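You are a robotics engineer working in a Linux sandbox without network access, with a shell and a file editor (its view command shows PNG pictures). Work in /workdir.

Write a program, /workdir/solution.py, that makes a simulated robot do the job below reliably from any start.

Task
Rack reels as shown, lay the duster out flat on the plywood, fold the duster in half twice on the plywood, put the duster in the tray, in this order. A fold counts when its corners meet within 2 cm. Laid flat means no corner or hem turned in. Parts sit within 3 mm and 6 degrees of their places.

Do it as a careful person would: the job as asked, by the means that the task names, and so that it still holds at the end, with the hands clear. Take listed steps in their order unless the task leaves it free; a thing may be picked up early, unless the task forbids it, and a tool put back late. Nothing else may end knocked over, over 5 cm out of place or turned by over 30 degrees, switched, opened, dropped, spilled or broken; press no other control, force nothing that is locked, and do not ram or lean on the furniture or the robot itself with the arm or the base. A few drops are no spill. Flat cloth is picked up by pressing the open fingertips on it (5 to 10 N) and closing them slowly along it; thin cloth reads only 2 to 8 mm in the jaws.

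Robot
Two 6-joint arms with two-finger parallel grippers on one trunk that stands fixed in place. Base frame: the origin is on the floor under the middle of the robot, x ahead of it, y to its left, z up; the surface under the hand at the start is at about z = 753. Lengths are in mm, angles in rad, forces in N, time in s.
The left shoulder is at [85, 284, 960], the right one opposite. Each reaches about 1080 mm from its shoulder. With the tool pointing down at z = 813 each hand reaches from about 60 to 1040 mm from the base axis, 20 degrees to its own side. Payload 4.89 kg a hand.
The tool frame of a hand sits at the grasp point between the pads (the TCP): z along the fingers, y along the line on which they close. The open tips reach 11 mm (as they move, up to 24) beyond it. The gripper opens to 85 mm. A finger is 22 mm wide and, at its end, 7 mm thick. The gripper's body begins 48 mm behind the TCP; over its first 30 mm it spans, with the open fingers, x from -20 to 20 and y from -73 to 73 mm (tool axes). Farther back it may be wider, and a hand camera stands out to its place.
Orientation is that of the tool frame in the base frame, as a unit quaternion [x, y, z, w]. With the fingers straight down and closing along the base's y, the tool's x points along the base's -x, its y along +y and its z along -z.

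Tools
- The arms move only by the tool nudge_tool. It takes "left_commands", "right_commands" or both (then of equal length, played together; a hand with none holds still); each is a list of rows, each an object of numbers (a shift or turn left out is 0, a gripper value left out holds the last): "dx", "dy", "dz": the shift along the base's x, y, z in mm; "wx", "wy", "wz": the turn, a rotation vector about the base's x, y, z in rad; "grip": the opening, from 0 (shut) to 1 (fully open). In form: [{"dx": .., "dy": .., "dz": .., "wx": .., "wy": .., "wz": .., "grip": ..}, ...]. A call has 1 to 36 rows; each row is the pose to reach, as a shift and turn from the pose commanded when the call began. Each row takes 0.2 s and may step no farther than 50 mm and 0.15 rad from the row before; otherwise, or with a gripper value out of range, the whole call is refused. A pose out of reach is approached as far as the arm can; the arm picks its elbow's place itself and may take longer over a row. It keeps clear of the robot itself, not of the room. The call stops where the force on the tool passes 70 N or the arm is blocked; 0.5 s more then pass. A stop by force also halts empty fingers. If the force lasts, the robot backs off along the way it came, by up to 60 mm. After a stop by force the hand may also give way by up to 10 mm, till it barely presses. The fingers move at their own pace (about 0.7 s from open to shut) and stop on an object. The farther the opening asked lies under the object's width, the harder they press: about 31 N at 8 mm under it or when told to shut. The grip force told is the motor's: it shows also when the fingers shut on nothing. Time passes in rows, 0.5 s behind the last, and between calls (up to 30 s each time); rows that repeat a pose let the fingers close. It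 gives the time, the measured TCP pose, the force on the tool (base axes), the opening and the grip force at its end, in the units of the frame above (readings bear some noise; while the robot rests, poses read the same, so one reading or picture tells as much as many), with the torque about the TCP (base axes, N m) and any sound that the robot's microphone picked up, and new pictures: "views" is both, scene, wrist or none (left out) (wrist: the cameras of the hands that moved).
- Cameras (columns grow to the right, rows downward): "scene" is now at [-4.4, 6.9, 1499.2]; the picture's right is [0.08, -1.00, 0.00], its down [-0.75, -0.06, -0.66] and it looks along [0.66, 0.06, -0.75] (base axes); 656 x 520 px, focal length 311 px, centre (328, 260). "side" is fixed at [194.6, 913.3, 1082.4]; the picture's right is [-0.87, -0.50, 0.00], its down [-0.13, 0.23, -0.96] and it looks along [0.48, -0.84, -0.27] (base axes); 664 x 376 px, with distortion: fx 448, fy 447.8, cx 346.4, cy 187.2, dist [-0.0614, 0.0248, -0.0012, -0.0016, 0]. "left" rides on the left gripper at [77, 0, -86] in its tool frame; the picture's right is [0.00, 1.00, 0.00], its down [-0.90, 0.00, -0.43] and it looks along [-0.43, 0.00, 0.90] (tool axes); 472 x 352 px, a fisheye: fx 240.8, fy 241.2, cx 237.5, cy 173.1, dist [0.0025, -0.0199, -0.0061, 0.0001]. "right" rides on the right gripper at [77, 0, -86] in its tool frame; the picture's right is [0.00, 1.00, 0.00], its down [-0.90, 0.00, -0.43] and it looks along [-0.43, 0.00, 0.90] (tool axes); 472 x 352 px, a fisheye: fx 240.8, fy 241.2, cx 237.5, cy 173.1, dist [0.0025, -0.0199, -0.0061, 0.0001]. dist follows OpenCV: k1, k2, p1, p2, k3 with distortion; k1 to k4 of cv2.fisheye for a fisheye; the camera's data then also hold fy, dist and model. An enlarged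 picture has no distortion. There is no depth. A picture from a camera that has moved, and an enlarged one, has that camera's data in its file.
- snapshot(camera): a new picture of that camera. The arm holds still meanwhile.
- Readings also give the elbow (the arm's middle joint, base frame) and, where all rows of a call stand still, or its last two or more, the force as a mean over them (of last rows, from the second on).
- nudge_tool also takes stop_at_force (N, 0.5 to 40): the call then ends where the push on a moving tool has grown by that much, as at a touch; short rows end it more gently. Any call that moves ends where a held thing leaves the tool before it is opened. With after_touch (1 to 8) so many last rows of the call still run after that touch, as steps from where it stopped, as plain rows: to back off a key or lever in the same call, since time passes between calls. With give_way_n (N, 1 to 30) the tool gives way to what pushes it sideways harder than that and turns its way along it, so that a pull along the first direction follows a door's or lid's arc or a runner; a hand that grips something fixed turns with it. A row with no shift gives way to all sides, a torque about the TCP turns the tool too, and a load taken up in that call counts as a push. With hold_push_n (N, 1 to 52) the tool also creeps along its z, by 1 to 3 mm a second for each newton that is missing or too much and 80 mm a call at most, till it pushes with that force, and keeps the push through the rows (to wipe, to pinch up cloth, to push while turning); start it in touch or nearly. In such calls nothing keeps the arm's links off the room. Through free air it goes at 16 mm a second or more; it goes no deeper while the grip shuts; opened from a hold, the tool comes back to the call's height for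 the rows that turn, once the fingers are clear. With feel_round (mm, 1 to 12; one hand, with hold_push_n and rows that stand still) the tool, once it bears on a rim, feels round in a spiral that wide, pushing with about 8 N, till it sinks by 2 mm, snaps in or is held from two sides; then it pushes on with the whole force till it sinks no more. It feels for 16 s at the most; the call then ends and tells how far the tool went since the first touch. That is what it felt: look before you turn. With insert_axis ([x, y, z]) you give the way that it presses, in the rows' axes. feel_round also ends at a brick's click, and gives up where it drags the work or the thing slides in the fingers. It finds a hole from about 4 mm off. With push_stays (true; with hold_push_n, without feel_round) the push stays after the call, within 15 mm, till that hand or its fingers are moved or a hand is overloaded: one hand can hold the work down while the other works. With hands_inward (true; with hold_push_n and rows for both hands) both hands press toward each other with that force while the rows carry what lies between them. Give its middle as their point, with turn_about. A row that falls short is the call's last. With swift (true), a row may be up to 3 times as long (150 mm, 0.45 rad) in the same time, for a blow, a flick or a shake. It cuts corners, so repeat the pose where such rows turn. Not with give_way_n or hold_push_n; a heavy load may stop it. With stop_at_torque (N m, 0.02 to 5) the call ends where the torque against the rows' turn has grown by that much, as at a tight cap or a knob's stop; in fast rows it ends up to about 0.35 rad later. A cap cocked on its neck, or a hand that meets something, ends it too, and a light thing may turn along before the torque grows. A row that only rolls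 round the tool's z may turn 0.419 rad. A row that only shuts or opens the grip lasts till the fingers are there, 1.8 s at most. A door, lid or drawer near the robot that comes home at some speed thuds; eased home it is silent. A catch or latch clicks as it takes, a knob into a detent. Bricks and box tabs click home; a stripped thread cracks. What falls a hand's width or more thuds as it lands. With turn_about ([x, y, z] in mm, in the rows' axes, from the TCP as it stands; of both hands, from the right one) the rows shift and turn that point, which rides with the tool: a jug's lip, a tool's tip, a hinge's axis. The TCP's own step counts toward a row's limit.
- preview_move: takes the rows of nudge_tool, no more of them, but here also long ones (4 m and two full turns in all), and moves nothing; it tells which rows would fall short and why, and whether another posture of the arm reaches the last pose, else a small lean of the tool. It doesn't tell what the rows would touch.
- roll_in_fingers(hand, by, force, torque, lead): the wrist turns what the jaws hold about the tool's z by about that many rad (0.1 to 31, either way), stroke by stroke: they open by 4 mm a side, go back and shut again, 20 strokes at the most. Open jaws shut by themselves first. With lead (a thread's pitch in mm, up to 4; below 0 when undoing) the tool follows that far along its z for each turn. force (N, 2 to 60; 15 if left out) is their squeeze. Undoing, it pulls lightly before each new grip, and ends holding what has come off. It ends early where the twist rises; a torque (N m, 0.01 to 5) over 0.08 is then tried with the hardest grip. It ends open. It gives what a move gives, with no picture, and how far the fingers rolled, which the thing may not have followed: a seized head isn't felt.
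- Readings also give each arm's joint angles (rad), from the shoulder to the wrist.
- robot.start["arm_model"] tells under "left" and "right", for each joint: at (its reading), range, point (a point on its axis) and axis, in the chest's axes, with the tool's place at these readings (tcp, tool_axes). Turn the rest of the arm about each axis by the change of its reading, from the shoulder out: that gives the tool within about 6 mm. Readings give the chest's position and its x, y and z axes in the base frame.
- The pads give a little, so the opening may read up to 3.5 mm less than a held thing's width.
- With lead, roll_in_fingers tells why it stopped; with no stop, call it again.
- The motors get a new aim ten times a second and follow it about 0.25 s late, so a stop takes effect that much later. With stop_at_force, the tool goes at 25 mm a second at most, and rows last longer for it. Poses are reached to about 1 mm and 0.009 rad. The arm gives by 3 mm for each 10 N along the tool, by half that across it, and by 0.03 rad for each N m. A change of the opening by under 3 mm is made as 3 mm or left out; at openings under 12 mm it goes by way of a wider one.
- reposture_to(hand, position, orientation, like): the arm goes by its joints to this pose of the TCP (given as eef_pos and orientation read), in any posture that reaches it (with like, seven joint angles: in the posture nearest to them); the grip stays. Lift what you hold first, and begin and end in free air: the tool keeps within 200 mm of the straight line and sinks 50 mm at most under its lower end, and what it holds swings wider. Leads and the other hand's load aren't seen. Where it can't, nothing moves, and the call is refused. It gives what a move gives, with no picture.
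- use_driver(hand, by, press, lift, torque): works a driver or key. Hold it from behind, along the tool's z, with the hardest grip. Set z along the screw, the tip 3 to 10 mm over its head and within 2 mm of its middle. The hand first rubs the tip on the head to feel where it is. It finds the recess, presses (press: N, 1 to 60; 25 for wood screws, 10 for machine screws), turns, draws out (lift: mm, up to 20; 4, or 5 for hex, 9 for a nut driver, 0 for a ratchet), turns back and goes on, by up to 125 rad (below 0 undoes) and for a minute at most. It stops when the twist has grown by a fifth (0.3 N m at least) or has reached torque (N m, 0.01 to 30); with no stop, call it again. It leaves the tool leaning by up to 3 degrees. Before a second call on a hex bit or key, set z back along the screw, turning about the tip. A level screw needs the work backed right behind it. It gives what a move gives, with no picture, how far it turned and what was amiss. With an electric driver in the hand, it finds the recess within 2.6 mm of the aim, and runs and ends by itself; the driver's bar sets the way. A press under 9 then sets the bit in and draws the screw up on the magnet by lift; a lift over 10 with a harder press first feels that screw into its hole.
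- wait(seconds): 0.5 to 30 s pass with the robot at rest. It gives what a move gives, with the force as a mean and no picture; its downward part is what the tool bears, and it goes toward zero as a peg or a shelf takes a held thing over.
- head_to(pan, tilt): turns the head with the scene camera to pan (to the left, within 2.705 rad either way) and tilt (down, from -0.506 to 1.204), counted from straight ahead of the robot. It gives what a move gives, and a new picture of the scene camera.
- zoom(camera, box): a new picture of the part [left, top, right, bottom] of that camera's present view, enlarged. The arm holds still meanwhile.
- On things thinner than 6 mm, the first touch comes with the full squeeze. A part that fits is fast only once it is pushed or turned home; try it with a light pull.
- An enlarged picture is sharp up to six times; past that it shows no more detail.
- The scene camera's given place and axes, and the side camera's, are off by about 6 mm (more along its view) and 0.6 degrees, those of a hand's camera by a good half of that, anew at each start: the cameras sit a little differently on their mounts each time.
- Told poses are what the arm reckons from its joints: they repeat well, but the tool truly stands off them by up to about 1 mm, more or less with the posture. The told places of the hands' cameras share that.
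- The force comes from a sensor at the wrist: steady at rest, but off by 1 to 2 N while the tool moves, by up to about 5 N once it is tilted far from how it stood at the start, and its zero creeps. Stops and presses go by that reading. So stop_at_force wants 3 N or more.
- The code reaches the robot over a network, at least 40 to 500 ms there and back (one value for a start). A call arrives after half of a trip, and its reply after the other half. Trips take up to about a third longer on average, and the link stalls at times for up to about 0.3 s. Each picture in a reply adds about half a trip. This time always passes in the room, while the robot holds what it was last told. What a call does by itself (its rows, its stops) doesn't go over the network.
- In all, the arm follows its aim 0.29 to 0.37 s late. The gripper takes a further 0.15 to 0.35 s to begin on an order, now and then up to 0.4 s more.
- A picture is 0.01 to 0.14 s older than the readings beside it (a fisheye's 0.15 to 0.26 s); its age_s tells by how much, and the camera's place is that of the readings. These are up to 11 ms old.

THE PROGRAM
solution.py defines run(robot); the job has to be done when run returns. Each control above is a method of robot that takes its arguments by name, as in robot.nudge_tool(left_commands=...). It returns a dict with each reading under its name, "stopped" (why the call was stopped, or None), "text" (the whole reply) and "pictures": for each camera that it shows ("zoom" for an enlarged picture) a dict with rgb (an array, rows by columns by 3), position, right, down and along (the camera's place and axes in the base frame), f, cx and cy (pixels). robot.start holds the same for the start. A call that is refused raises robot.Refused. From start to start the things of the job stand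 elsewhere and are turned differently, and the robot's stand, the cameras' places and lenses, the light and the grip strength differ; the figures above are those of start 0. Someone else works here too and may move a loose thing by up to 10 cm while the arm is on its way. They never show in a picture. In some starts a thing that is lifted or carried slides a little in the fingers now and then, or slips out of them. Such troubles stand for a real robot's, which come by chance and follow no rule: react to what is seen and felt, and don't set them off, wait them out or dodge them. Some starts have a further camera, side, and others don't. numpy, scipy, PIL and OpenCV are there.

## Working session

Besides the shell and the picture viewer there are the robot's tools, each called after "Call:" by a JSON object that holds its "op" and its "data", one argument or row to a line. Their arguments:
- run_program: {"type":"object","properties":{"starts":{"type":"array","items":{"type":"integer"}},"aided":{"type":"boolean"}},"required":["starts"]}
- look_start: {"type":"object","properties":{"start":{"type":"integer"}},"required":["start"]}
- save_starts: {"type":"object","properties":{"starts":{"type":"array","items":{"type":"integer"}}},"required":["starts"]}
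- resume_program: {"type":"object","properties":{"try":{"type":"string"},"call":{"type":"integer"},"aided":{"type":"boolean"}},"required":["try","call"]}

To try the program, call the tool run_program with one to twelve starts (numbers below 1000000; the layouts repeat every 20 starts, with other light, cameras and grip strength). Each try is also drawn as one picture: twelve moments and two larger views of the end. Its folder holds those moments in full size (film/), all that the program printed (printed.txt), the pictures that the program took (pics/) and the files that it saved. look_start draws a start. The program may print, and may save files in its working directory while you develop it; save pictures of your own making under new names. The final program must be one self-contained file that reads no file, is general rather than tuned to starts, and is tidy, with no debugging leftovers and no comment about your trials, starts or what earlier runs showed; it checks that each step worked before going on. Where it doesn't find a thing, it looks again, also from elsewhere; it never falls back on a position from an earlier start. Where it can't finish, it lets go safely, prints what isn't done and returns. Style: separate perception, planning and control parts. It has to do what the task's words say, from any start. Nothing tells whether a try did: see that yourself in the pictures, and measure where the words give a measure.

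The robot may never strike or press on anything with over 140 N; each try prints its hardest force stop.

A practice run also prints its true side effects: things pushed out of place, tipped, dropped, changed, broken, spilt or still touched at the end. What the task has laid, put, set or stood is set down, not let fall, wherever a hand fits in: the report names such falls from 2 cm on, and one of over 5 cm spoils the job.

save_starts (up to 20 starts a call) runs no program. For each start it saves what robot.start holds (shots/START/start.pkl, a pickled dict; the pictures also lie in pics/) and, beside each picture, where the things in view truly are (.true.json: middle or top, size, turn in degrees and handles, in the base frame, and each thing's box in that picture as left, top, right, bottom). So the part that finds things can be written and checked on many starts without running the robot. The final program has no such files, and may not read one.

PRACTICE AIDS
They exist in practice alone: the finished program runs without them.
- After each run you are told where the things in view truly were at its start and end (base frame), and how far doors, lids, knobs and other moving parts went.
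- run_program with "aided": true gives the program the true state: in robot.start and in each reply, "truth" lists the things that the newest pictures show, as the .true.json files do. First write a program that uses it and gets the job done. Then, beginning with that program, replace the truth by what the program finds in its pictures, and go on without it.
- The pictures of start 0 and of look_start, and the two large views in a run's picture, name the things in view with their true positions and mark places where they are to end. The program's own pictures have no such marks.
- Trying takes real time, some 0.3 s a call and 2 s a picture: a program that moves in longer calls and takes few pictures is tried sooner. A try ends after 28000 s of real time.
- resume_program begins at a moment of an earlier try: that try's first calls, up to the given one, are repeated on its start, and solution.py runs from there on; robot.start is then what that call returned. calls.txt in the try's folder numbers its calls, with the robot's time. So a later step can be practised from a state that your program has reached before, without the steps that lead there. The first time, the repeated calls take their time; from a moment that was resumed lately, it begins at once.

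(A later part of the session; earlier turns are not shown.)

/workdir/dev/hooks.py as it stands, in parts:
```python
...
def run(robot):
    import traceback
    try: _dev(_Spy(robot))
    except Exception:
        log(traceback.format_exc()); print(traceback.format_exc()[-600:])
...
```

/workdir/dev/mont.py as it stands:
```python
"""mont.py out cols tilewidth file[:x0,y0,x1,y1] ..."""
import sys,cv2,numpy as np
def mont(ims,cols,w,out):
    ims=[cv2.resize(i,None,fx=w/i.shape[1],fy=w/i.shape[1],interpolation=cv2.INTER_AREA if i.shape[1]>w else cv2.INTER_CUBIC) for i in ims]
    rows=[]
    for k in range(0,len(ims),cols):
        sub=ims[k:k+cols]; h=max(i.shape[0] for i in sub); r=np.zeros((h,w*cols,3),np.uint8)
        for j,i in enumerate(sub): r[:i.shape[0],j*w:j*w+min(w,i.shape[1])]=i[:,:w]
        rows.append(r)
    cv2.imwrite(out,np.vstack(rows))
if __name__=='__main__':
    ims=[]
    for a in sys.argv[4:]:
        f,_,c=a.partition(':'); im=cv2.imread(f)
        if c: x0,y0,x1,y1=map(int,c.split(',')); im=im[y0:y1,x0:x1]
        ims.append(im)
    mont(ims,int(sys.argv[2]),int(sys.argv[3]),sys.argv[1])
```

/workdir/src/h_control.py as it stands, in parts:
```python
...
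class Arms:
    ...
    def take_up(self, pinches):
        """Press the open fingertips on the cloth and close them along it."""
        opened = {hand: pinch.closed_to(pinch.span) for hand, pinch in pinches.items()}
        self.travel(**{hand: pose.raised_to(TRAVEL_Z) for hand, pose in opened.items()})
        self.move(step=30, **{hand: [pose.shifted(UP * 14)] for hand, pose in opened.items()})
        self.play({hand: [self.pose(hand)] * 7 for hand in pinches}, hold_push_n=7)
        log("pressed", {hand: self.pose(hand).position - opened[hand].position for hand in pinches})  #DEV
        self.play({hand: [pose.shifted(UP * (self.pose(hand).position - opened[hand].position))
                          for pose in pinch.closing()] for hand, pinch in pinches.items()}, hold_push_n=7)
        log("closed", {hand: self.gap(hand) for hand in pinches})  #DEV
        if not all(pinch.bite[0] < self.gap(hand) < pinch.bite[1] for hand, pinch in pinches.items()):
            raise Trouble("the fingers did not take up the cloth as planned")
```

Call:
{"op": "run_program", "data": {
  "starts": [1,4,6,8,11,12,15,16],
  "aided": true
}}

```text
start 1: the program ran to its end; ended at 158 s after 59 calls; force stops 0; side effects: none; picture: runs/023_start1/film.png
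truly, at the start (base frame, mm): reel rack middle [817.0, 403.0, 795.0], turned -89.0 degrees; large red reel middle [711.0, 413.0, 762.0], turned -96.0 degrees; large green reel middle [688.0, 304.0, 762.0], turned -95.0 degrees; large blue reel middle [711.0, 508.0, 762.0], turned 17.0 degrees; medium red reel middle [590.0, 290.0, 762.0], turned 56.0 degrees; medium green reel middle [637.0, 400.0, 762.0], turned -84.0 degrees; medium blue reel middle [518.0, 312.0, 762.0], turned -92.0 degrees; small red reel middle [567.0, 420.0, 762.0], turned -157.0 degrees; small green reel middle [568.0, 528.0, 762.0], turned 112.0 degrees; small blue reel middle [462.0, 388.0, 762.0], turned -178.0 degrees; duster middle [661.0, -16.0, 770.0], its own corners [[626.0, 27.0, 756.0], [612.0, -80.0, 756.0], [713.0, -141.0, 757.0], [686.0, 120.0, 757.0]], 37% lying open; plywood top [655.0, 40.0, 753.0], turned -90.0 degrees; tray top [566.0, -339.0, 754.0], turned -87.0 degrees; tray middle [566.0, -339.0, 765.0], turned -87.0 degrees; shard middle [808.0, -326.0, 757.0], turned 147.0 degrees; shard middle [783.0, -366.0, 754.0], turned 168.0 degrees
truly, at the end (base frame, mm): reel rack middle [817.0, 403.0, 795.0], turned -89.0 degrees; large red reel middle [711.0, 413.0, 762.0], turned -96.0 degrees; large green reel middle [688.0, 304.0, 762.0], turned -95.0 degrees; large blue reel middle [711.0, 508.0, 762.0], turned 17.0 degrees; medium red reel middle [590.0, 290.0, 762.0], turned 56.0 degrees; medium green reel middle [637.0, 400.0, 762.0], turned -84.0 degrees; medium blue reel middle [518.0, 312.0, 762.0], turned -92.0 degrees; small red reel middle [567.0, 420.0, 762.0], turned -157.0 degrees; small green reel middle [568.0, 528.0, 762.0], turned 112.0 degrees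; small blue reel middle [462.0, 388.0, 762.0], turned -178.0 degrees; duster middle [570.0, -330.0, 766.0], its own corners [[497.0, -405.0, 778.0], [499.0, -401.0, 757.0], [500.0, -413.0, 759.0], [501.0, -416.0, 769.0]], 26% lying open; plywood top [655.0, 40.0, 753.0], turned -90.0 degrees; tray top [566.0, -339.0, 754.0], turned -87.0 degrees; tray middle [566.0, -339.0, 765.0], turned -87.0 degrees; plug middle [716.0, -445.0, 768.0], turned 67.0 degrees; wire coil middle [778.0, -448.0, 800.0], turned -83.0 degrees

start 4: the program ran to its end; ended at 307 s after 94 calls; force stops 0; side effects: none; picture: runs/023_start4/film.png
truly, at the start (base frame, mm): reel rack middle [755.0, 445.0, 795.0], turned -90.0 degrees; large red reel middle [606.0, 436.0, 762.0], turned 66.0 degrees; large green reel middle [855.0, 474.0, 762.0], turned -68.0 degrees; large blue reel middle [650.0, 568.0, 762.0], turned -104.0 degrees; medium red reel middle [604.0, 357.0, 762.0], turned -105.0 degrees; medium green reel middle [569.0, 532.0, 762.0], turned -92.0 degrees; medium blue reel middle [501.0, 456.0, 762.0], turned -111.0 degrees; small red reel middle [576.0, 594.0, 762.0], turned -161.0 degrees; small green reel middle [491.0, 350.0, 762.0], turned -130.0 degrees; small blue reel middle [513.0, 576.0, 762.0], turned 89.0 degrees; duster middle [703.0, 48.0, 771.0], its own corners [[658.0, 71.0, 756.0], [674.0, -30.0, 756.0], [806.0, -53.0, 756.0], [679.0, 180.0, 757.0]], 37% lying open; plywood top [655.0, 90.0, 753.0], turned -90.0 degrees; tray top [566.0, -268.0, 754.0], turned -90.0 degrees; tray middle [566.0, -268.0, 765.0], turned -90.0 degrees
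truly, at the end (base frame, mm): reel rack middle [755.0, 445.0, 795.0], turned -90.0 degrees; large red reel middle [606.0, 436.0, 762.0], turned 66.0 degrees; large green reel middle [855.0, 474.0, 762.0], turned -68.0 degrees; large blue reel middle [650.0, 568.0, 762.0], turned -104.0 degrees; medium red reel middle [604.0, 357.0, 762.0], turned -105.0 degrees; medium green reel middle [569.0, 532.0, 762.0], turned -92.0 degrees; medium blue reel middle [501.0, 456.0, 762.0], turned -111.0 degrees; small red reel middle [576.0, 594.0, 762.0], turned -161.0 degrees; small green reel middle [491.0, 350.0, 762.0], turned -130.0 degrees; small blue reel middle [513.0, 576.0, 762.0], turned 89.0 degrees; duster middle [697.0, 103.0, 765.0], its own corners [[716.0, 245.0, 761.0], [633.0, 63.0, 756.0], [560.0, 51.0, 762.0], [645.0, 185.0, 756.0]], 40% lying open; plywood top [655.0, 90.0, 753.0], turned -90.0 degrees; tray top [566.0, -268.0, 754.0], turned -90.0 degrees; tray middle [566.0, -268.0, 765.0], turned -90.0 degrees; plug middle [716.0, -395.0, 768.0], turned 67.0 degrees; relay middle [736.0, -514.0, 767.0], turned 0.0 degrees
Traceback (most recent call last):
  File "solution.py", line 1320, in run
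    try: _dev(_Spy(robot))
         ~~~~^^^^^^^^^^^^^
  File "solution.py", line 1351, in _dev
    Folding(arms).run()
    ~~~~~~~~~~~~~~~~~^^
  File "solution.py", line 1122, in run
    raise GiveUp("the duster did not take the shape asked for")
<run_path>.GiveUp: the duster did not take the shape asked for

start 6: the program ran to its end; ended at 195 s after 70 calls; force stops 0; side effects: none; picture: runs/023_start6/film.png
truly, at the start (base frame, mm): reel rack middle [810.0, 194.0, 797.0], turned -98.0 degrees; large red reel middle [445.0, 281.0, 762.0], turned -31.0 degrees; large green reel middle [642.0, 168.0, 762.0], turned -92.0 degrees; large blue reel middle [598.0, 355.0, 762.0], turned 10.0 degrees; medium red reel middle [545.0, 127.0, 762.0], turned -144.0 degrees; medium green reel middle [692.0, 265.0, 762.0], turned 172.0 degrees; medium blue reel middle [545.0, 236.0, 762.0], turned -143.0 degrees; small red reel middle [490.0, 390.0, 762.0], turned 52.0 degrees; small green reel middle [724.0, 378.0, 762.0], turned -28.0 degrees; small blue reel middle [460.0, 171.0, 762.0], turned -57.0 degrees; duster middle [751.0, -142.0, 771.0], its own corners [[703.0, -99.0, 756.0], [703.0, -211.0, 756.0], [808.0, -257.0, 758.0], [763.0, -2.0, 762.0]], 36% lying open; plywood top [655.0, -110.0, 753.0], turned -90.0 degrees; tray top [578.0, -452.0, 754.0], turned -90.0 degrees; tray middle [578.0, -452.0, 765.0], turned -90.0 degrees; shard middle [808.0, -476.0, 757.0], turned 147.0 degrees; shard middle [783.0, -516.0, 754.0], turned 168.0 degrees
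truly, at the end (base frame, mm): reel rack middle [811.0, 198.0, 797.0], turned -98.0 degrees; large red reel middle [445.0, 281.0, 762.0], turned -31.0 degrees; large green reel middle [642.0, 168.0, 762.0], turned -92.0 degrees; large blue reel middle [598.0, 355.0, 762.0], turned 10.0 degrees; medium red reel middle [545.0, 127.0, 762.0], turned -144.0 degrees; medium green reel middle [692.0, 265.0, 762.0], turned 172.0 degrees; medium blue reel middle [545.0, 236.0, 762.0], turned -143.0 degrees; small red reel middle [490.0, 390.0, 762.0], turned 52.0 degrees; small green reel middle [724.0, 378.0, 762.0], turned -28.0 degrees; small blue reel middle [460.0, 171.0, 762.0], turned -57.0 degrees; duster middle [580.0, -442.0, 766.0], its own corners [[511.0, -517.0, 777.0], [507.0, -516.0, 757.0], [510.0, -526.0, 760.0], [518.0, -528.0, 770.0]], 26% lying open; plywood top [655.0, -110.0, 753.0], turned -90.0 degrees; tray top [578.0, -452.0, 754.0], turned -90.0 degrees; tray middle [578.0, -452.0, 765.0], turned -90.0 degrees; plug middle [716.0, -595.0, 768.0], turned 67.0 degrees; wire coil middle [778.0, -598.0, 800.0], turned -83.0 degrees

start 8: the program ran to its end; ended at 153 s after 59 calls; force stops 0; side effects: none; picture: runs/023_start8/film.png
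truly, at the start (base frame, mm): reel rack middle [699.0, 345.0, 795.0], turned 69.0 degrees; large red reel middle [485.0, 346.0, 762.0], turned 70.0 degrees; large green reel middle [544.0, 249.0, 762.0], turned -93.0 degrees; large blue reel middle [568.0, 444.0, 762.0], turned -81.0 degrees; medium red reel middle [472.0, 254.0, 762.0], turned -87.0 degrees; medium green reel middle [472.0, 451.0, 762.0], turned -14.0 degrees; medium blue reel middle [360.0, 450.0, 762.0], turned -10.0 degrees; small red reel middle [375.0, 268.0, 762.0], turned -126.0 degrees; small green reel middle [412.0, 345.0, 762.0], turned -106.0 degrees; small blue reel middle [353.0, 378.0, 762.0], turned -166.0 degrees; duster middle [558.0, -7.0, 771.0], its own corners [[507.0, 24.0, 756.0], [526.0, -88.0, 761.0], [656.0, -113.0, 757.0], [571.0, 138.0, 757.0]], 38% lying open; plywood top [555.0, -10.0, 753.0], turned -90.0 degrees; tray top [471.0, -384.0, 754.0], turned -89.0 degrees; tray middle [471.0, -384.0, 765.0], turned -89.0 degrees
truly, at the end (base frame, mm): reel rack middle [699.0, 345.0, 795.0], turned 69.0 degrees; large red reel middle [485.0, 346.0, 762.0], turned 70.0 degrees; large green reel middle [544.0, 249.0, 762.0], turned -93.0 degrees; large blue reel middle [568.0, 444.0, 762.0], turned -81.0 degrees; medium red reel middle [472.0, 254.0, 762.0], turned -87.0 degrees; medium green reel middle [472.0, 451.0, 762.0], turned -14.0 degrees; medium blue reel middle [360.0, 450.0, 762.0], turned -10.0 degrees; small red reel middle [375.0, 268.0, 762.0], turned -126.0 degrees; small green reel middle [412.0, 345.0, 762.0], turned -106.0 degrees; small blue reel middle [353.0, 378.0, 762.0], turned -166.0 degrees; duster middle [483.0, -373.0, 765.0], its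 own corners [[406.0, -442.0, 779.0], [406.0, -440.0, 757.0], [407.0, -450.0, 761.0], [408.0, -453.0, 767.0]], 26% lying open; plywood top [555.0, -10.0, 753.0], turned -90.0 degrees; tray top [471.0, -384.0, 754.0], turned -89.0 degrees; tray middle [471.0, -384.0, 765.0], turned -89.0 degrees; plug middle [616.0, -495.0, 768.0], turned 67.0 degrees; wire coil middle [678.0, -498.0, 800.0], turned -83.0 degrees

start 11: the program ran to its end; ended at 262 s after 92 calls; force stops 0; side effects: none; picture: runs/023_start11/film.png
truly, at the start (base frame, mm): reel rack middle [840.0, 302.0, 795.0], turned -104.0 degrees; large red reel middle [716.0, 294.0, 762.0], turned -59.0 degrees; large green reel middle [698.0, 204.0, 762.0], turned -101.0 degrees; large blue reel middle [719.0, 400.0, 762.0], turned 87.0 degrees; medium red reel middle [588.0, 212.0, 762.0], turned 64.0 degrees; medium green reel middle [592.0, 369.0, 762.0], turned 22.0 degrees; medium blue reel middle [624.0, 284.0, 762.0], turned -102.0 degrees; small red reel middle [523.0, 380.0, 762.0], turned -33.0 degrees; small green reel middle [651.0, 442.0, 762.0], turned 111.0 degrees; small blue reel middle [543.0, 287.0, 762.0], turned 58.0 degrees; duster middle [727.0, -50.0, 770.0], its own corners [[702.0, 0.0, 756.0], [670.0, -106.0, 758.0], [752.0, -187.0, 759.0], [799.0, 80.0, 757.0]], 39% lying open; plywood top [705.0, -60.0, 753.0], turned -90.0 degrees; tray top [628.0, -402.0, 754.0], turned -90.0 degrees; tray middle [628.0, -402.0, 765.0], turned -90.0 degrees; shard middle [858.0, -426.0, 757.0], turned 147.0 degrees
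truly, at the end (base frame, mm): reel rack middle [840.0, 302.0, 795.0], turned -104.0 degrees; large red reel middle [716.0, 294.0, 762.0], turned -59.0 degrees; large green reel middle [698.0, 204.0, 762.0], turned -101.0 degrees; large blue reel middle [719.0, 400.0, 762.0], turned 87.0 degrees; medium red reel middle [588.0, 212.0, 762.0], turned 64.0 degrees; medium green reel middle [592.0, 369.0, 762.0], turned 22.0 degrees; medium blue reel middle [624.0, 284.0, 762.0], turned -102.0 degrees; small red reel middle [523.0, 380.0, 762.0], turned -33.0 degrees; small green reel middle [651.0, 442.0, 762.0], turned 111.0 degrees; small blue reel middle [543.0, 287.0, 762.0], turned 58.0 degrees; duster middle [690.0, -60.0, 764.0], its own corners [[616.0, -128.0, 761.0], [840.0, 69.0, 764.0], [735.0, -55.0, 756.0], [599.0, -136.0, 756.0]], 50% lying open; plywood top [705.0, -60.0, 753.0], turned -90.0 degrees; tray top [628.0, -402.0, 754.0], turned -90.0 degrees; tray middle [628.0, -402.0, 765.0], turned -90.0 degrees
Traceback (most recent call last):
  File "solution.py", line 1320, in run
    try: _dev(_Spy(robot))
         ~~~~^^^^^^^^^^^^^
  File "solution.py", line 1351, in _dev
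    Folding(arms).run()
    ~~~~~~~~~~~~~~~~~^^
  File "solution.py", line 1122, in run
    raise GiveUp("the duster did not take the shape asked for")
<run_path>.GiveUp: the duster did not take the shape asked for

start 12: the program ran to its end; ended at 150 s after 59 calls; force stops 0; side effects: none; picture: runs/023_start12/film.png
truly, at the start (base frame, mm): reel rack middle [643.0, 253.0, 795.0], turned -92.0 degrees; large red reel middle [551.0, 244.0, 762.0], turned -79.0 degrees; large green reel middle [559.0, 163.0, 762.0], turned -95.0 degrees; large blue reel middle [494.0, 352.0, 762.0], turned -114.0 degrees; medium red reel middle [492.0, 152.0, 762.0], turned -90.0 degrees; medium green reel middle [742.0, 199.0, 762.0], turned 57.0 degrees; medium blue reel middle [442.0, 248.0, 762.0], turned 4.0 degrees; small red reel middle [363.0, 376.0, 762.0], turned -143.0 degrees; small green reel middle [372.0, 192.0, 762.0], turned -158.0 degrees; small blue reel middle [379.0, 278.0, 762.0], turned 115.0 degrees; duster middle [617.0, -72.0, 771.0], its own corners [[564.0, -53.0, 756.0], [607.0, -153.0, 758.0], [725.0, -149.0, 758.0], [580.0, 63.0, 757.0]], 37% lying open; plywood top [555.0, -110.0, 753.0], turned -90.0 degrees; tray top [478.0, -452.0, 754.0], turned -90.0 degrees; shard middle [708.0, -476.0, 757.0], turned 147.0 degrees; tray middle [478.0, -452.0, 765.0], turned -90.0 degrees; leaflet middle [891.0, 137.0, 883.0], turned -90.0 degrees
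truly, at the end (base frame, mm): reel rack middle [643.0, 253.0, 795.0], turned -92.0 degrees; large red reel middle [551.0, 244.0, 762.0], turned -79.0 degrees; large green reel middle [559.0, 163.0, 762.0], turned -95.0 degrees; large blue reel middle [494.0, 352.0, 762.0], turned -114.0 degrees; medium red reel middle [492.0, 152.0, 762.0], turned -90.0 degrees; medium green reel middle [742.0, 199.0, 762.0], turned 57.0 degrees; medium blue reel middle [442.0, 248.0, 762.0], turned 4.0 degrees; small red reel middle [363.0, 376.0, 762.0], turned -143.0 degrees; small green reel middle [372.0, 192.0, 762.0], turned -158.0 degrees; small blue reel middle [379.0, 278.0, 762.0], turned 115.0 degrees; duster middle [482.0, -439.0, 767.0], its own corners [[404.0, -509.0, 776.0], [419.0, -504.0, 757.0], [411.0, -515.0, 759.0], [409.0, -519.0, 772.0]], 26% lying open; plywood top [555.0, -110.0, 753.0], turned -90.0 degrees; tray top [478.0, -452.0, 754.0], turned -90.0 degrees; tray middle [478.0, -452.0, 765.0], turned -90.0 degrees; plug middle [616.0, -595.0, 768.0], turned 67.0 degrees; wire coil middle [678.0, -598.0, 800.0], turned -83.0 degrees

start 15: the program ran to its end; ended at 152 s after 59 calls; force stops 0; side effects: none; picture: runs/023_start15/film.png
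truly, at the start (base frame, mm): reel rack middle [863.0, 323.0, 795.0], turned 85.0 degrees; large red reel middle [685.0, 343.0, 762.0], turned -86.0 degrees; large green reel middle [757.0, 299.0, 762.0], turned -92.0 degrees; large blue reel middle [763.0, 394.0, 762.0], turned -98.0 degrees; medium red reel middle [589.0, 258.0, 762.0], turned -91.0 degrees; medium green reel middle [615.0, 425.0, 762.0], turned -97.0 degrees; medium blue reel middle [733.0, 484.0, 762.0], turned 30.0 degrees; small red reel middle [526.0, 468.0, 762.0], turned -5.0 degrees; small green reel middle [571.0, 358.0, 762.0], turned -5.0 degrees; small blue reel middle [517.0, 257.0, 762.0], turned -120.0 degrees; duster middle [696.0, 4.0, 773.0], its own corners [[638.0, 37.0, 756.0], [669.0, -71.0, 756.0], [788.0, -90.0, 756.0], [646.0, 118.0, 756.0]], 33% lying open; plywood top [705.0, -10.0, 753.0], turned -90.0 degrees; tray top [611.0, -356.0, 754.0], turned -89.0 degrees; tray middle [611.0, -356.0, 765.0], turned -89.0 degrees
truly, at the end (base frame, mm): reel rack middle [863.0, 323.0, 795.0], turned 85.0 degrees; large red reel middle [685.0, 343.0, 762.0], turned -86.0 degrees; large green reel middle [757.0, 299.0, 762.0], turned -92.0 degrees; large blue reel middle [763.0, 394.0, 762.0], turned -98.0 degrees; medium red reel middle [589.0, 258.0, 762.0], turned -91.0 degrees; medium green reel middle [615.0, 425.0, 762.0], turned -97.0 degrees; medium blue reel middle [733.0, 484.0, 762.0], turned 30.0 degrees; small red reel middle [526.0, 468.0, 762.0], turned -5.0 degrees; small green reel middle [571.0, 358.0, 762.0], turned -5.0 degrees; small blue reel middle [517.0, 257.0, 762.0], turned -120.0 degrees; duster middle [617.0, -342.0, 767.0], its own corners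 [[540.0, -415.0, 772.0], [556.0, -410.0, 757.0], [546.0, -423.0, 757.0], [546.0, -425.0, 763.0]], 26% lying open; plywood top [705.0, -10.0, 753.0], turned -90.0 degrees; tray top [611.0, -356.0, 754.0], turned -89.0 degrees; tray middle [611.0, -356.0, 765.0], turned -89.0 degrees; plug middle [766.0, -495.0, 768.0], turned 67.0 degrees; wire coil middle [828.0, -498.0, 800.0], turned -83.0 degrees

start 16: the program ran to its end; ended at 246 s after 90 calls; force stops 0; side effects: none; picture: runs/023_start16/film.png
truly, at the start (base frame, mm): reel rack middle [694.0, 244.0, 795.0], turned -91.0 degrees; large red reel middle [576.0, 286.0, 762.0], turned -9.0 degrees; large green reel middle [555.0, 159.0, 762.0], turned -86.0 degrees; large blue reel middle [593.0, 368.0, 762.0], turned 79.0 degrees; medium red reel middle [467.0, 299.0, 762.0], turned -166.0 degrees; medium green reel middle [797.0, 331.0, 762.0], turned -14.0 degrees; medium blue reel middle [788.0, 199.0, 762.0], turned -75.0 degrees; small red reel middle [519.0, 387.0, 762.0], turned -13.0 degrees; small green reel middle [427.0, 237.0, 762.0], turned 101.0 degrees; small blue reel middle [445.0, 144.0, 762.0], turned 46.0 degrees; duster middle [624.0, -72.0, 771.0], its own corners [[602.0, -22.0, 756.0], [556.0, -119.0, 756.0], [641.0, -203.0, 757.0], [672.0, 53.0, 757.0]], 35% lying open; plywood top [605.0, -110.0, 753.0], turned -90.0 degrees; tray top [528.0, -452.0, 754.0], turned -90.0 degrees; tray middle [528.0, -452.0, 765.0], turned -90.0 degrees
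truly, at the end (base frame, mm): reel rack middle [694.0, 244.0, 795.0], turned -91.0 degrees; large red reel middle [576.0, 286.0, 762.0], turned -9.0 degrees; large green reel middle [555.0, 159.0, 762.0], turned -86.0 degrees; large blue reel middle [593.0, 368.0, 762.0], turned 79.0 degrees; medium red reel middle [467.0, 299.0, 762.0], turned -166.0 degrees; medium green reel middle [797.0, 331.0, 762.0], turned -14.0 degrees; medium blue reel middle [788.0, 199.0, 762.0], turned -75.0 degrees; small red reel middle [519.0, 387.0, 762.0], turned -13.0 degrees; small green reel middle [427.0, 237.0, 762.0], turned 101.0 degrees; small blue reel middle [445.0, 144.0, 762.0], turned 46.0 degrees; duster middle [631.0, -124.0, 766.0], its own corners [[572.0, -203.0, 756.0], [549.0, -86.0, 756.0], [696.0, 43.0, 757.0], [529.0, -111.0, 763.0]], 40% lying open; plywood top [605.0, -110.0, 753.0], turned -90.0 degrees; tray top [528.0, -452.0, 754.0], turned -90.0 degrees; tray middle [528.0, -452.0, 765.0], turned -90.0 degrees; plug middle [666.0, -595.0, 768.0], turned 67.0 degrees; wire coil middle [729.0, -598.0, 800.0], turned -83.0 degrees
Traceback (most recent call last):
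  File "solution.py", line 1320, in run
    try: _dev(_Spy(robot))
         ~~~~^^^^^^^^^^^^^
  File "solution.py", line 1351, in _dev
    Folding(arms).run()
    ~~~~~~~~~~~~~~~~~^^
  File "solution.py", line 1122, in run
    raise GiveUp("the duster did not take the shape asked for")
<run_path>.GiveUp: the duster did not take the shape asked for
```

```bash
cd /workdir && python3 dev/sum.py 023 | cut -c1-250; grep -h "out of reach" runs/023_*/moves.txt | sed 's/{.*}//; s/F\[[^]]*\]//g' | cut -c1-260 | head
```

```text
== 023_start1
 | things [674.2 -9.9] [652.2 40.1] err [-2.8 0.1]
[38.4] after step 0: open 0.37 top 806 | 1 0.373 [225.3 141.3 162.9 149.8] [220.1 258.8] F c[0.43, 0.49, 2.71] | p[-1, -1] g[6.1, 3.8] T-0.1,
[74.1] after step 0: open 0.99 top 762 | 1 1.025 [315.4 313. 303.9 310.2] [441.6 436.9] T | p[0, 0] g[6.4, 6.7]
[98.9] after step 1: open 0.53 top 769 miss L [-2, -9] R [3, -5] | 2 0.509 [314.5 147.2 317.2 153.3] [347.8 351.6] T | p[2] g[7.0]
[119.1] after step 2: open 0.26 top 784 [[3, 4], [4, -8], [3, -5]] MAX 12 | 3 0.252 [155.8 149.4 143.9 150.1] [213.5 210. ] T | p[1] g[8.3] | again [-1.9 3.5]  | landed [-0.6 0.4 -0.1] [1.3, 0.6, 2.1]
[157.2] after step 3: open 0.26 top 782 [[-2, -4], [2, -15], [1, -12]] MAX 15 | 4 0.253 [159.8 151.3 144.6 149.4] [214.7 213. ] T
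== 023_start4
 | things [719.7 54.9] [655.7 88.9] err [ 0.7 -1.1]
[43.9] after step 0: open 0.37 top 805 | 1 0.377 [151.2 233.4 143.7 164.8] [262.3 226.4] F c[0.27, 0.35, 2.53] | p[-1, -1] g[6.5, 6.1] T-0.5,
[81.7] after step 0: open 0.89 top 766 | 1 0.928 [318.4 285.9 299.7 284.5] [417.7 423.1] F c[1.08, 1.7, 1.72] | p[-1, -1] g[6.8, 6.5] T-0.6,
[118.5] after step 0: open 0.91 top 765 | 1 0.935 [318.5 285.2 305.3 284.2] [420.7 423.7] F c[1.32, 1.64, 1.67] | p[-4] g[4.1]
[152.1] after step 0: open 0.74 top 776 | 1 0.770 [274.6 316.4 202.1 209.1] [285.1 407.1] F c[1.2, 2.43] | p[-1] g[8.2]
[189.2] after step 0: open 0.32 top 799 | 1 0.328 [130.8 349.1 35.1 285.4] [307.8 338.4] F c[1.98, 2.02, 2.31] | p[0] g[6.8]
[229.1] after step 0: open 0.34 top 795 | 1 0.337 [280.8 141.7 320.1 71.8] [341.4 290.7] F c[0.99, 1.67, 2.16] | p[10] g[4.8]
[269.2] after step 0: open 0.34 top 801 | 1 0.348 [154.4 140.6 230. 150.1] [248.1 226.9] F c[1.94, 2.49, 2.65] | p[2] g[8.5]
[306.1] after step 0: open 0.4 top 788 | 1 0.413 [245.2 158. 289. 125.3] [291.6 309.8] F | Traceback (most recent call last): | GiveUp("the duster did not take the shape asked for") | the duster did not take the shape asked for
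== 023_start6
 | things [ 764.6 -130.9] [ 654.6 -106.9] err [-0.4 3.1]
[40.8] after step 0: open 0.36 top 814 | 1 0.366 [194.2 183.8 140. 166.6] [257.9 220.7] F c[0.9, 1.21, 2.03] | p[0, 1] g[5.6, 6.4] T1.0,
[75.4] after step 0: open 0.99 top 763 | 1 1.016 [315.7 310. 298.3 314.8] [439.2 436.6] F c[0.53, 0.53, 0.96] | p[0, 1] g[5.2, 5.2] T0.4,
[105.0] after step 0: open 0.99 top 762 | 1 1.028 [310.6 313.5 315.8 314.7] [446.5 440.7] T | p[0, 1] g[5.6, 5.6]
[129.3] after step 1: open 0.51 top 774 miss L [5, -10] R [5, -3] | 2 0.504 [308.8 151.6 315.2 150.6] [349.8 343.5] T | p[2] g[7.2]
[156.0] after step 2: open 0.25 top 791 [[4, 5], [7, -4], [4, -3]] MAX 9 | 3 0.248 [150.6 147. 148.2 149.7] [211.9 209.1] T | p[2] g[9.6] | again [ 3. -2.2]  | landed [0.1 0.4 0.6] [1.3, 0.4, 2.1]
[194.3] after step 3: open 0.26 top 785 [[4, -1], [11, -12], [3, -10]] MAX 16 | 4 0.260 [154.2 157.3 141.9 153.1] [213.2 215.5] T
== 023_start8
 | things [575.9 3.4] [553.9 -10.6] err [-1.1 -0.6]
[39.7] after step 0: open 0.38 top 810 | 1 0.388 [182.1 232.9 165.9 143.2] [262.1 240.9] F c[0.34, 0.42, 1.34] | p[-1, 1] g[5.5, 5.5] T0.5,
[70.5] after step 0: open 1.0 top 761 | 1 1.027 [316.6 312.5 306.9 313.8] [442.7 441. ] T | p[0, 1] g[6.4, 5.9]
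[92.1] after step 1: open 0.52 top 769 miss L [-1, -7] R [4, -4] | 2 0.509 [317.3 147.4 315.7 152.6] [348.7 351.7] T | p[2] g[8.8]
[116.9] after step 2: open 0.26 top 785 [[5, 4], [4, -8], [3, -5]] MAX 12 | 3 0.250 [156.6 150. 144.9 149.9] [213.9 211.3] T | p[2] g[8.4] | again [-0.6 -3. ]  | landed [-0.4 -0.5 0.3] [1.0, 0.3, 2.4]
[152.7] after step 3: open 0.26 top 782 [[0, -2], [2, -13], [1, -10]] MAX 13 | 4 0.263 [161.2 157.6 146.5 151.1] [218.8 216.8] T
== 023_start11
 | things [746.5 -48.2] [706.5 -60.2] err [ 1.5 -0.2]
[37.6] after step 0: open 0.39 top 805 | 1 0.389 [228.7 143.5 162.2 169.5] [225.4 266.7] F c[0.42, 0.45, 1.85] | p[0, 0] g[5.6, 5.9] T0.8,
[67.9] after step 0: open 0.99 top 768 | 1 1.019 [314.3 305.9 308.4 313.4] [436.4 441.7] T | p[0, 1] g[5.6, 5.6]
[90.8] after step 1: open 0.52 top 771 miss L [-1, -7] R [10, -3] | 2 0.512 [309.1 153.5 318.2 150.4] [350.6 346.2] T | p[1] g[8.2]
[114.3] after step 2: open 0.27 top 786 [[2, 7], [4, -5], [9, -3]] MAX 12 | 3 0.252 [153.3 149.7 145.3 151.9] [214. 210.3] T | p[8] g[7.3] | again [-1.9 -1.3]  | landed [ 0.4 -0.3 0.4] [1.0, 1.3, 2.5]
[150.2] after step 3: open 0.31 top 800 [[-1, -165], [5, -179], [14, -179]] MAX 180 | 4 0.356 [194.6 142.3 159.3 217.1] [262. 235.7] F | 3 0.356 [194.6 142.3 159.3 217.1] [262. 235.7] F | 2 0.375 [200.1 146.1 163.2 221.6] [268.6 241.5] F | 1 0.385 [2
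[192.0] after step 0: open 0.33 top 789 | 1 0.340 [127.2 312.8 23.5 328.9] [331.8 319. ] F c[0.96, 1.62, 1.73] | p[6] g[4.3]
[227.9] after step 0: open 0.38 top 790 | 1 0.389 [360.9 79.9 342.5 30.5] [354.1 355.9] F c[1.6, 2.41, 2.9] | p[0] g[5.9]
[261.6] after step 0: open 0.5 top 790 | 1 0.514 [279.6 164.9 315. 137.4] [285.2 373. ] F | Traceback (most recent call last): | GiveUp("the duster did not take the shape asked for") | the duster did not take the shape asked for
== 023_start12
 | things [626.8 -59.2] [ 554.8 -109.2] err [-0.2 0.8]
[37.8] after step 0: open 0.37 top 807 | 1 0.385 [160.4 225.6 171. 138.2] [254.1 229.6] F c[0.36, 0.51, 1.75] | p[-1, 1] g[5.1, 6.1] T-0.1,
[68.8] after step 0: open 0.99 top 761 | 1 1.023 [315.2 312.4 304.5 310.5] [436.9 441.7] T | p[0, 1] g[6.1, 6.1]
[92.1] after step 1: open 0.51 top 770 miss L [-2, -8] R [5, -3] | 2 0.509 [315.7 145.7 317.3 150.4] [347.5 351.3] T | p[2] g[8.2]
[113.8] after step 2: open 0.26 top 784 [[1, 8], [4, -5], [4, -4]] MAX 13 | 3 0.246 [155.4 146.5 145.6 151. ] [212.7 210.4] T | p[2] g[8.5] | again [-10.5 3. ]  | landed [-0.7 -0.1 0. ] [0.9, 0.2, 1.7]
[149.4] after step 3: open 0.26 top 786 [[-15, -5], [-10, -15], [-8, -11]] MAX 18 | 4 0.269 [161.9 155.1 147.2 155.6] [220.5 217.7] T
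== 023_start15
 | things [706.1 12.2] [704.1 -9.8] err [-0.9 0.2]
[38.6] after step 0: open 0.33 top 810 | 1 0.328 [126.5 209.1 142.7 159.5] [247.7 204.1] F c[0.3, 0.66, 3.45] | p[0, 0] g[5.5, 3.9] T-0.3,
[71.4] after step 0: open 0.99 top 762 | 1 1.018 [315.7 310.7 304.7 311.1] [439.4 438.9] T | p[0, 0] g[3.9, 3.9]
[94.9] after step 1: open 0.54 top 769 miss L [-2, -6] R [4, -4] | 2 0.509 [315.8 145.9 316.6 152.4] [348.8 350.4] T | p[2] g[8.2]
[116.8] after step 2: open 0.27 top 785 [[3, 6], [4, -7], [4, -4]] MAX 13 | 3 0.250 [156.1 148.8 144.7 151.1] [214.1 210.4] T | p[6] g[8.2] | again None  | landed [-0.2 0.3 0.8] [0.3, 0.2, 2.1]
[151.4] after step 3: open 0.26 top 787 [[-16, -5], [-10, -15], [-10, -13]] MAX 18 | 4 0.260 [159.5 152. 145.6 155.2] [217.2 215.5] T
== 023_start16
 | things [640.4 -69.1] [ 608.4 -111.1] err [ 3.4 -1.1]
[38.7] after step 0: open 0.35 top 809 | 1 0.349 [181. 181.6 201.8 100. ] [254.5 212.1] F c[0.33, 0.42, 2.44] | p[0, 0] g[5.9, 4.3] T-0.3,
[68.9] after step 0: open 1.0 top 762 | 1 1.024 [315.5 311.1 306.1 312.8] [439.8 440.9] T | p[0, 0] g[4.3, 4.3]
[90.0] after step 1: open 0.52 top 770 miss L [-4, -11] R [7, -8] | 2 0.512 [317.8 144.6 318.1 152.6] [349.9 351.9] T | p[2] g[7.3]
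[113.2] after step 2: open 0.26 top 786 [[8, -2], [7, -10], [7, -7]] MAX 12 | 3 0.254 [155.8 150.1 147.3 152.1] [217.5 210.4] T | p[6] g[8.4] | again [-1.5 0. ]  | landed [-0.6 -0. -0.3] [0.4, 0.3, 2.0]
[148.7] after step 3: open 0.29 top 801 [[22, -63], [23, -71], [23, -69]] MAX 75 | 4 0.302 [185.7 152.4 147.3 156.7] [230.2 222.4] F | 3 0.302 [185.7 152.4 147.3 156.7] [230.2 222.4] F | 2 0.318 [191.8 156. 151.4 160. ] [236.1 228.6] F | 1 0.328 [195
[190.5] after step 0: open 0.37 top 795 | 1 0.369 [ 82.7 348.9 19.3 396.9] [402.1 347. ] F c[2.88, 3.02] | p[3] g[8.1]
[218.8] after step 0: open 0.4 top 791 | 1 0.402 [151.1 317. 74.4 264.4] [299.2 317.7] F c[0.9, 1.39, 1.39] | p[5] g[0.3] | TROUBLE the fingers did not take up the cloth as planned
[245.4] after step 0: open 0.4 top 792 | 1 0.398 [138.4 320.2 75.2 265.5] [296.5 321.7] F | Traceback (most recent call last): | GiveUp("the duster did not take the shape asked for") | the duster did not take the shape asked for
33 [93.5]  | l [ 796.7   26.1 1098.3]  gap 5.2 gf 8.4 | r [ 804.6 -239.4 1098.5]  gap 5.2 gf 8.7  left hand out of reach, approached as far as the arm can: row 22 (row 22: joint 3 at its end (1 is at the shoulder); short by 8.0 mm and 0.0 rad)
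```

```bash
cd /workdir && for s in 1 8 11 12 15 16; do echo == $s; grep -h "hold_push_n': 7" runs/023_start$s/moves.txt | head -8 | tail -4| sed 's/_commands//g; s/hold_push_n//' | cut -c1-200; done; grep -h "tray again" runs/023_start{1,8,11,12,15,16}/log.txt | cut -c1-200
```

```text
== 1
38 [106.3] {'left': 7, '': 7} | l [554.4 163.8 779.5] F[-1.7  1.3  6.5] gap 38.1 gf 1.1 
39 [109.1] {'left': 9, '': 7} | l [553.4 160.9 778.5] F[-1.5  1.7  4.7] gap 7.0 gf 10.7 
51 [134.4] {'right': 7, '': 7} | r [ 498.3 -129.8  780.5] F[0.1 0.3 2.8] gap 56.0 gf 0.4 
52 [139.0] {'right': 13, '': 7} | r [ 504.8 -122.5  782.2] F[0.5 0.4 6.9] gap 8.3 gf 33.5 
== 8
38 [102.0] {'right': 7, '': 7} | r [490.  138.5 779.9] F[-2.1  0.9  7.4] gap 38.5 gf 1.0 
39 [105.2] {'right': 9, '': 7} | r [492.2 134.4 779.3] F[-2.2  4.5  6.8] gap 8.8 gf 35.5 
51 [130.5] {'right': 7, '': 7} | r [ 433.5 -159.   781. ] F[-0.3 -0.6  1.4] gap 56.3 gf 0.0 
52 [134.8] {'right': 13, '': 7} | r [ 440.2 -149.   782.3] F[-0.2 -1.1  7.8] gap 8.4 gf 33.4 
== 11
38 [100.2] {'right': 7, '': 7} | r [575.   95.1 778.9] F[-2.1  0.8  8.7] gap 38.9 gf 1.0 
39 [102.7] {'right': 9, '': 7} | r [575.1  92.1 778.2] F[-1.5  1.6  5.7] gap 8.2 gf 35.9 
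51 [128.4] {'right': 7, '': 7} | r [ 531.  -202.7  786.6] F[0.3 0.6 1.5] gap 56.1 gf 0.1 
52 [133.2] {'right': 13, '': 7} | r [ 539.7 -191.6  783.1] F[0.  0.1 7.5] gap 7.3 gf 36.5 
== 12
38 [100.1] {'right': 7, '': 7} | r [498.6  57.  780.2] F[0.1 0.1 2.2] gap 38.4 gf 0.1 
39 [102.8] {'right': 9, '': 7} | r [498.8  54.7 778.6] F[-0.7  2.5  5.5] gap 8.2 gf 33.1 
51 [127.6] {'right': 7, '': 7} | r [ 441.7 -233.5  780.8] F[-0.9 -0.2  3.6] gap 56.1 gf 0.7 
52 [132.0] {'right': 13, '': 7} | r [ 448.2 -226.5  783.1] F[ 0.  -0.5  6.2] gap 8.5 gf 30.4 
== 15
38 [103.0] {'right': 7, '': 7} | r [578.5 136.4 779.7] F[-1.8  0.7  9.4] gap 38.2 gf 1.0 
39 [106.2] {'right': 9, '': 7} | r [578.8 132.6 778.7] F[ 0.5 -0.3  6. ] gap 8.2 gf 37.3 
51 [130.3] {'right': 7, '': 7} | r [ 519.6 -158.3  784.6] F[-0.5  0.1  1.3] gap 56.6 gf 0.0 
52 [134.4] {'right': 13, '': 7} | r [ 528.8 -148.8  782.6] F[-0.8 -0.6  6.2] gap 8.2 gf 36.5 
== 16
38 [99.7] {'right': 7, '': 7} | r [555.   62.6 779.4] F[-1.6 -0.4  7.1] gap 38.1 gf 1.2 
39 [102.3] {'right': 9, '': 7} | r [555.7  58.5 778.4] F[-1.4  2.9  6.6] gap 7.3 gf 11.1 
51 [126.9] {'right': 7, '': 7} | r [ 497.8 -235.6  785.3] F[-0.5 -0.4  0.9] gap 55.9 gf 0.0 
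52 [131.1] {'right': 13, '': 7} | r [ 506.6 -225.6  783. ] F[-0.6 -1.7  6.6] gap 8.4 gf 25.7 
[144.8] tray again [-1.9  3.5] ([[631, -260, 1028], [627, -262, 1000], [630, -266, 1004], [632, -267, 1016]], 1028.0, 0.11)
[140.6] tray again [-0.6 -3. ] ([[545, -306, 1025], [540, -306, 998], [543, -310, 1002], [545, -311, 1009]], 1025.0, 0.11)
[138.7] tray again [-1.9 -1.3] ([[699, -319, 1027], [574, -269, 771], [706, -331, 997], [704, -329, 1003]], 1027.0, 0.14)
[137.6] tray again [-10.5   3. ] ([[547, -371, 1027], [544, -374, 998], [548, -378, 1002], [547, -376, 1031]], 1031.0, 0.11)
[140.0] tray again None ([[679, -276, 1028], [674, -278, 995], [679, -281, 1000], [681, -282, 1007]], 1028.0, 0.12)
[136.9] tray again [-1.5  0. ] ([[601, -370, 1028], [484, -415, 764], [598, -373, 1000], [599, -374, 1006]], 1028.0, 0.14)
```

```bash
cd /workdir && python3 - <<'E'
import glob,subprocess
L=[]
for s,ks in ((4,(7,9)),(11,(9,11)),(16,(9,11)),(15,(9,11))):
    z=sorted(glob.glob(f'runs/023_start{s}/pics/*zoom.png')); L+=[z[k] for k in ks]
print(L)
subprocess.run(['python3','dev/mont.py','/tmp/m.png','4','480']+L)
E
```

```text
['runs/023_start4/pics/038_zoom.png', 'runs/023_start4/pics/054_zoom.png', 'runs/023_start11/pics/058_zoom.png', 'runs/023_start11/pics/076_zoom.png', 'runs/023_start16/pics/058_zoom.png', 'runs/023_start16/pics/077_zoom.png', 'runs/023_start15/pics/058_zoom.png', 'runs/023_start15/pics/077_zoom.png']
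```

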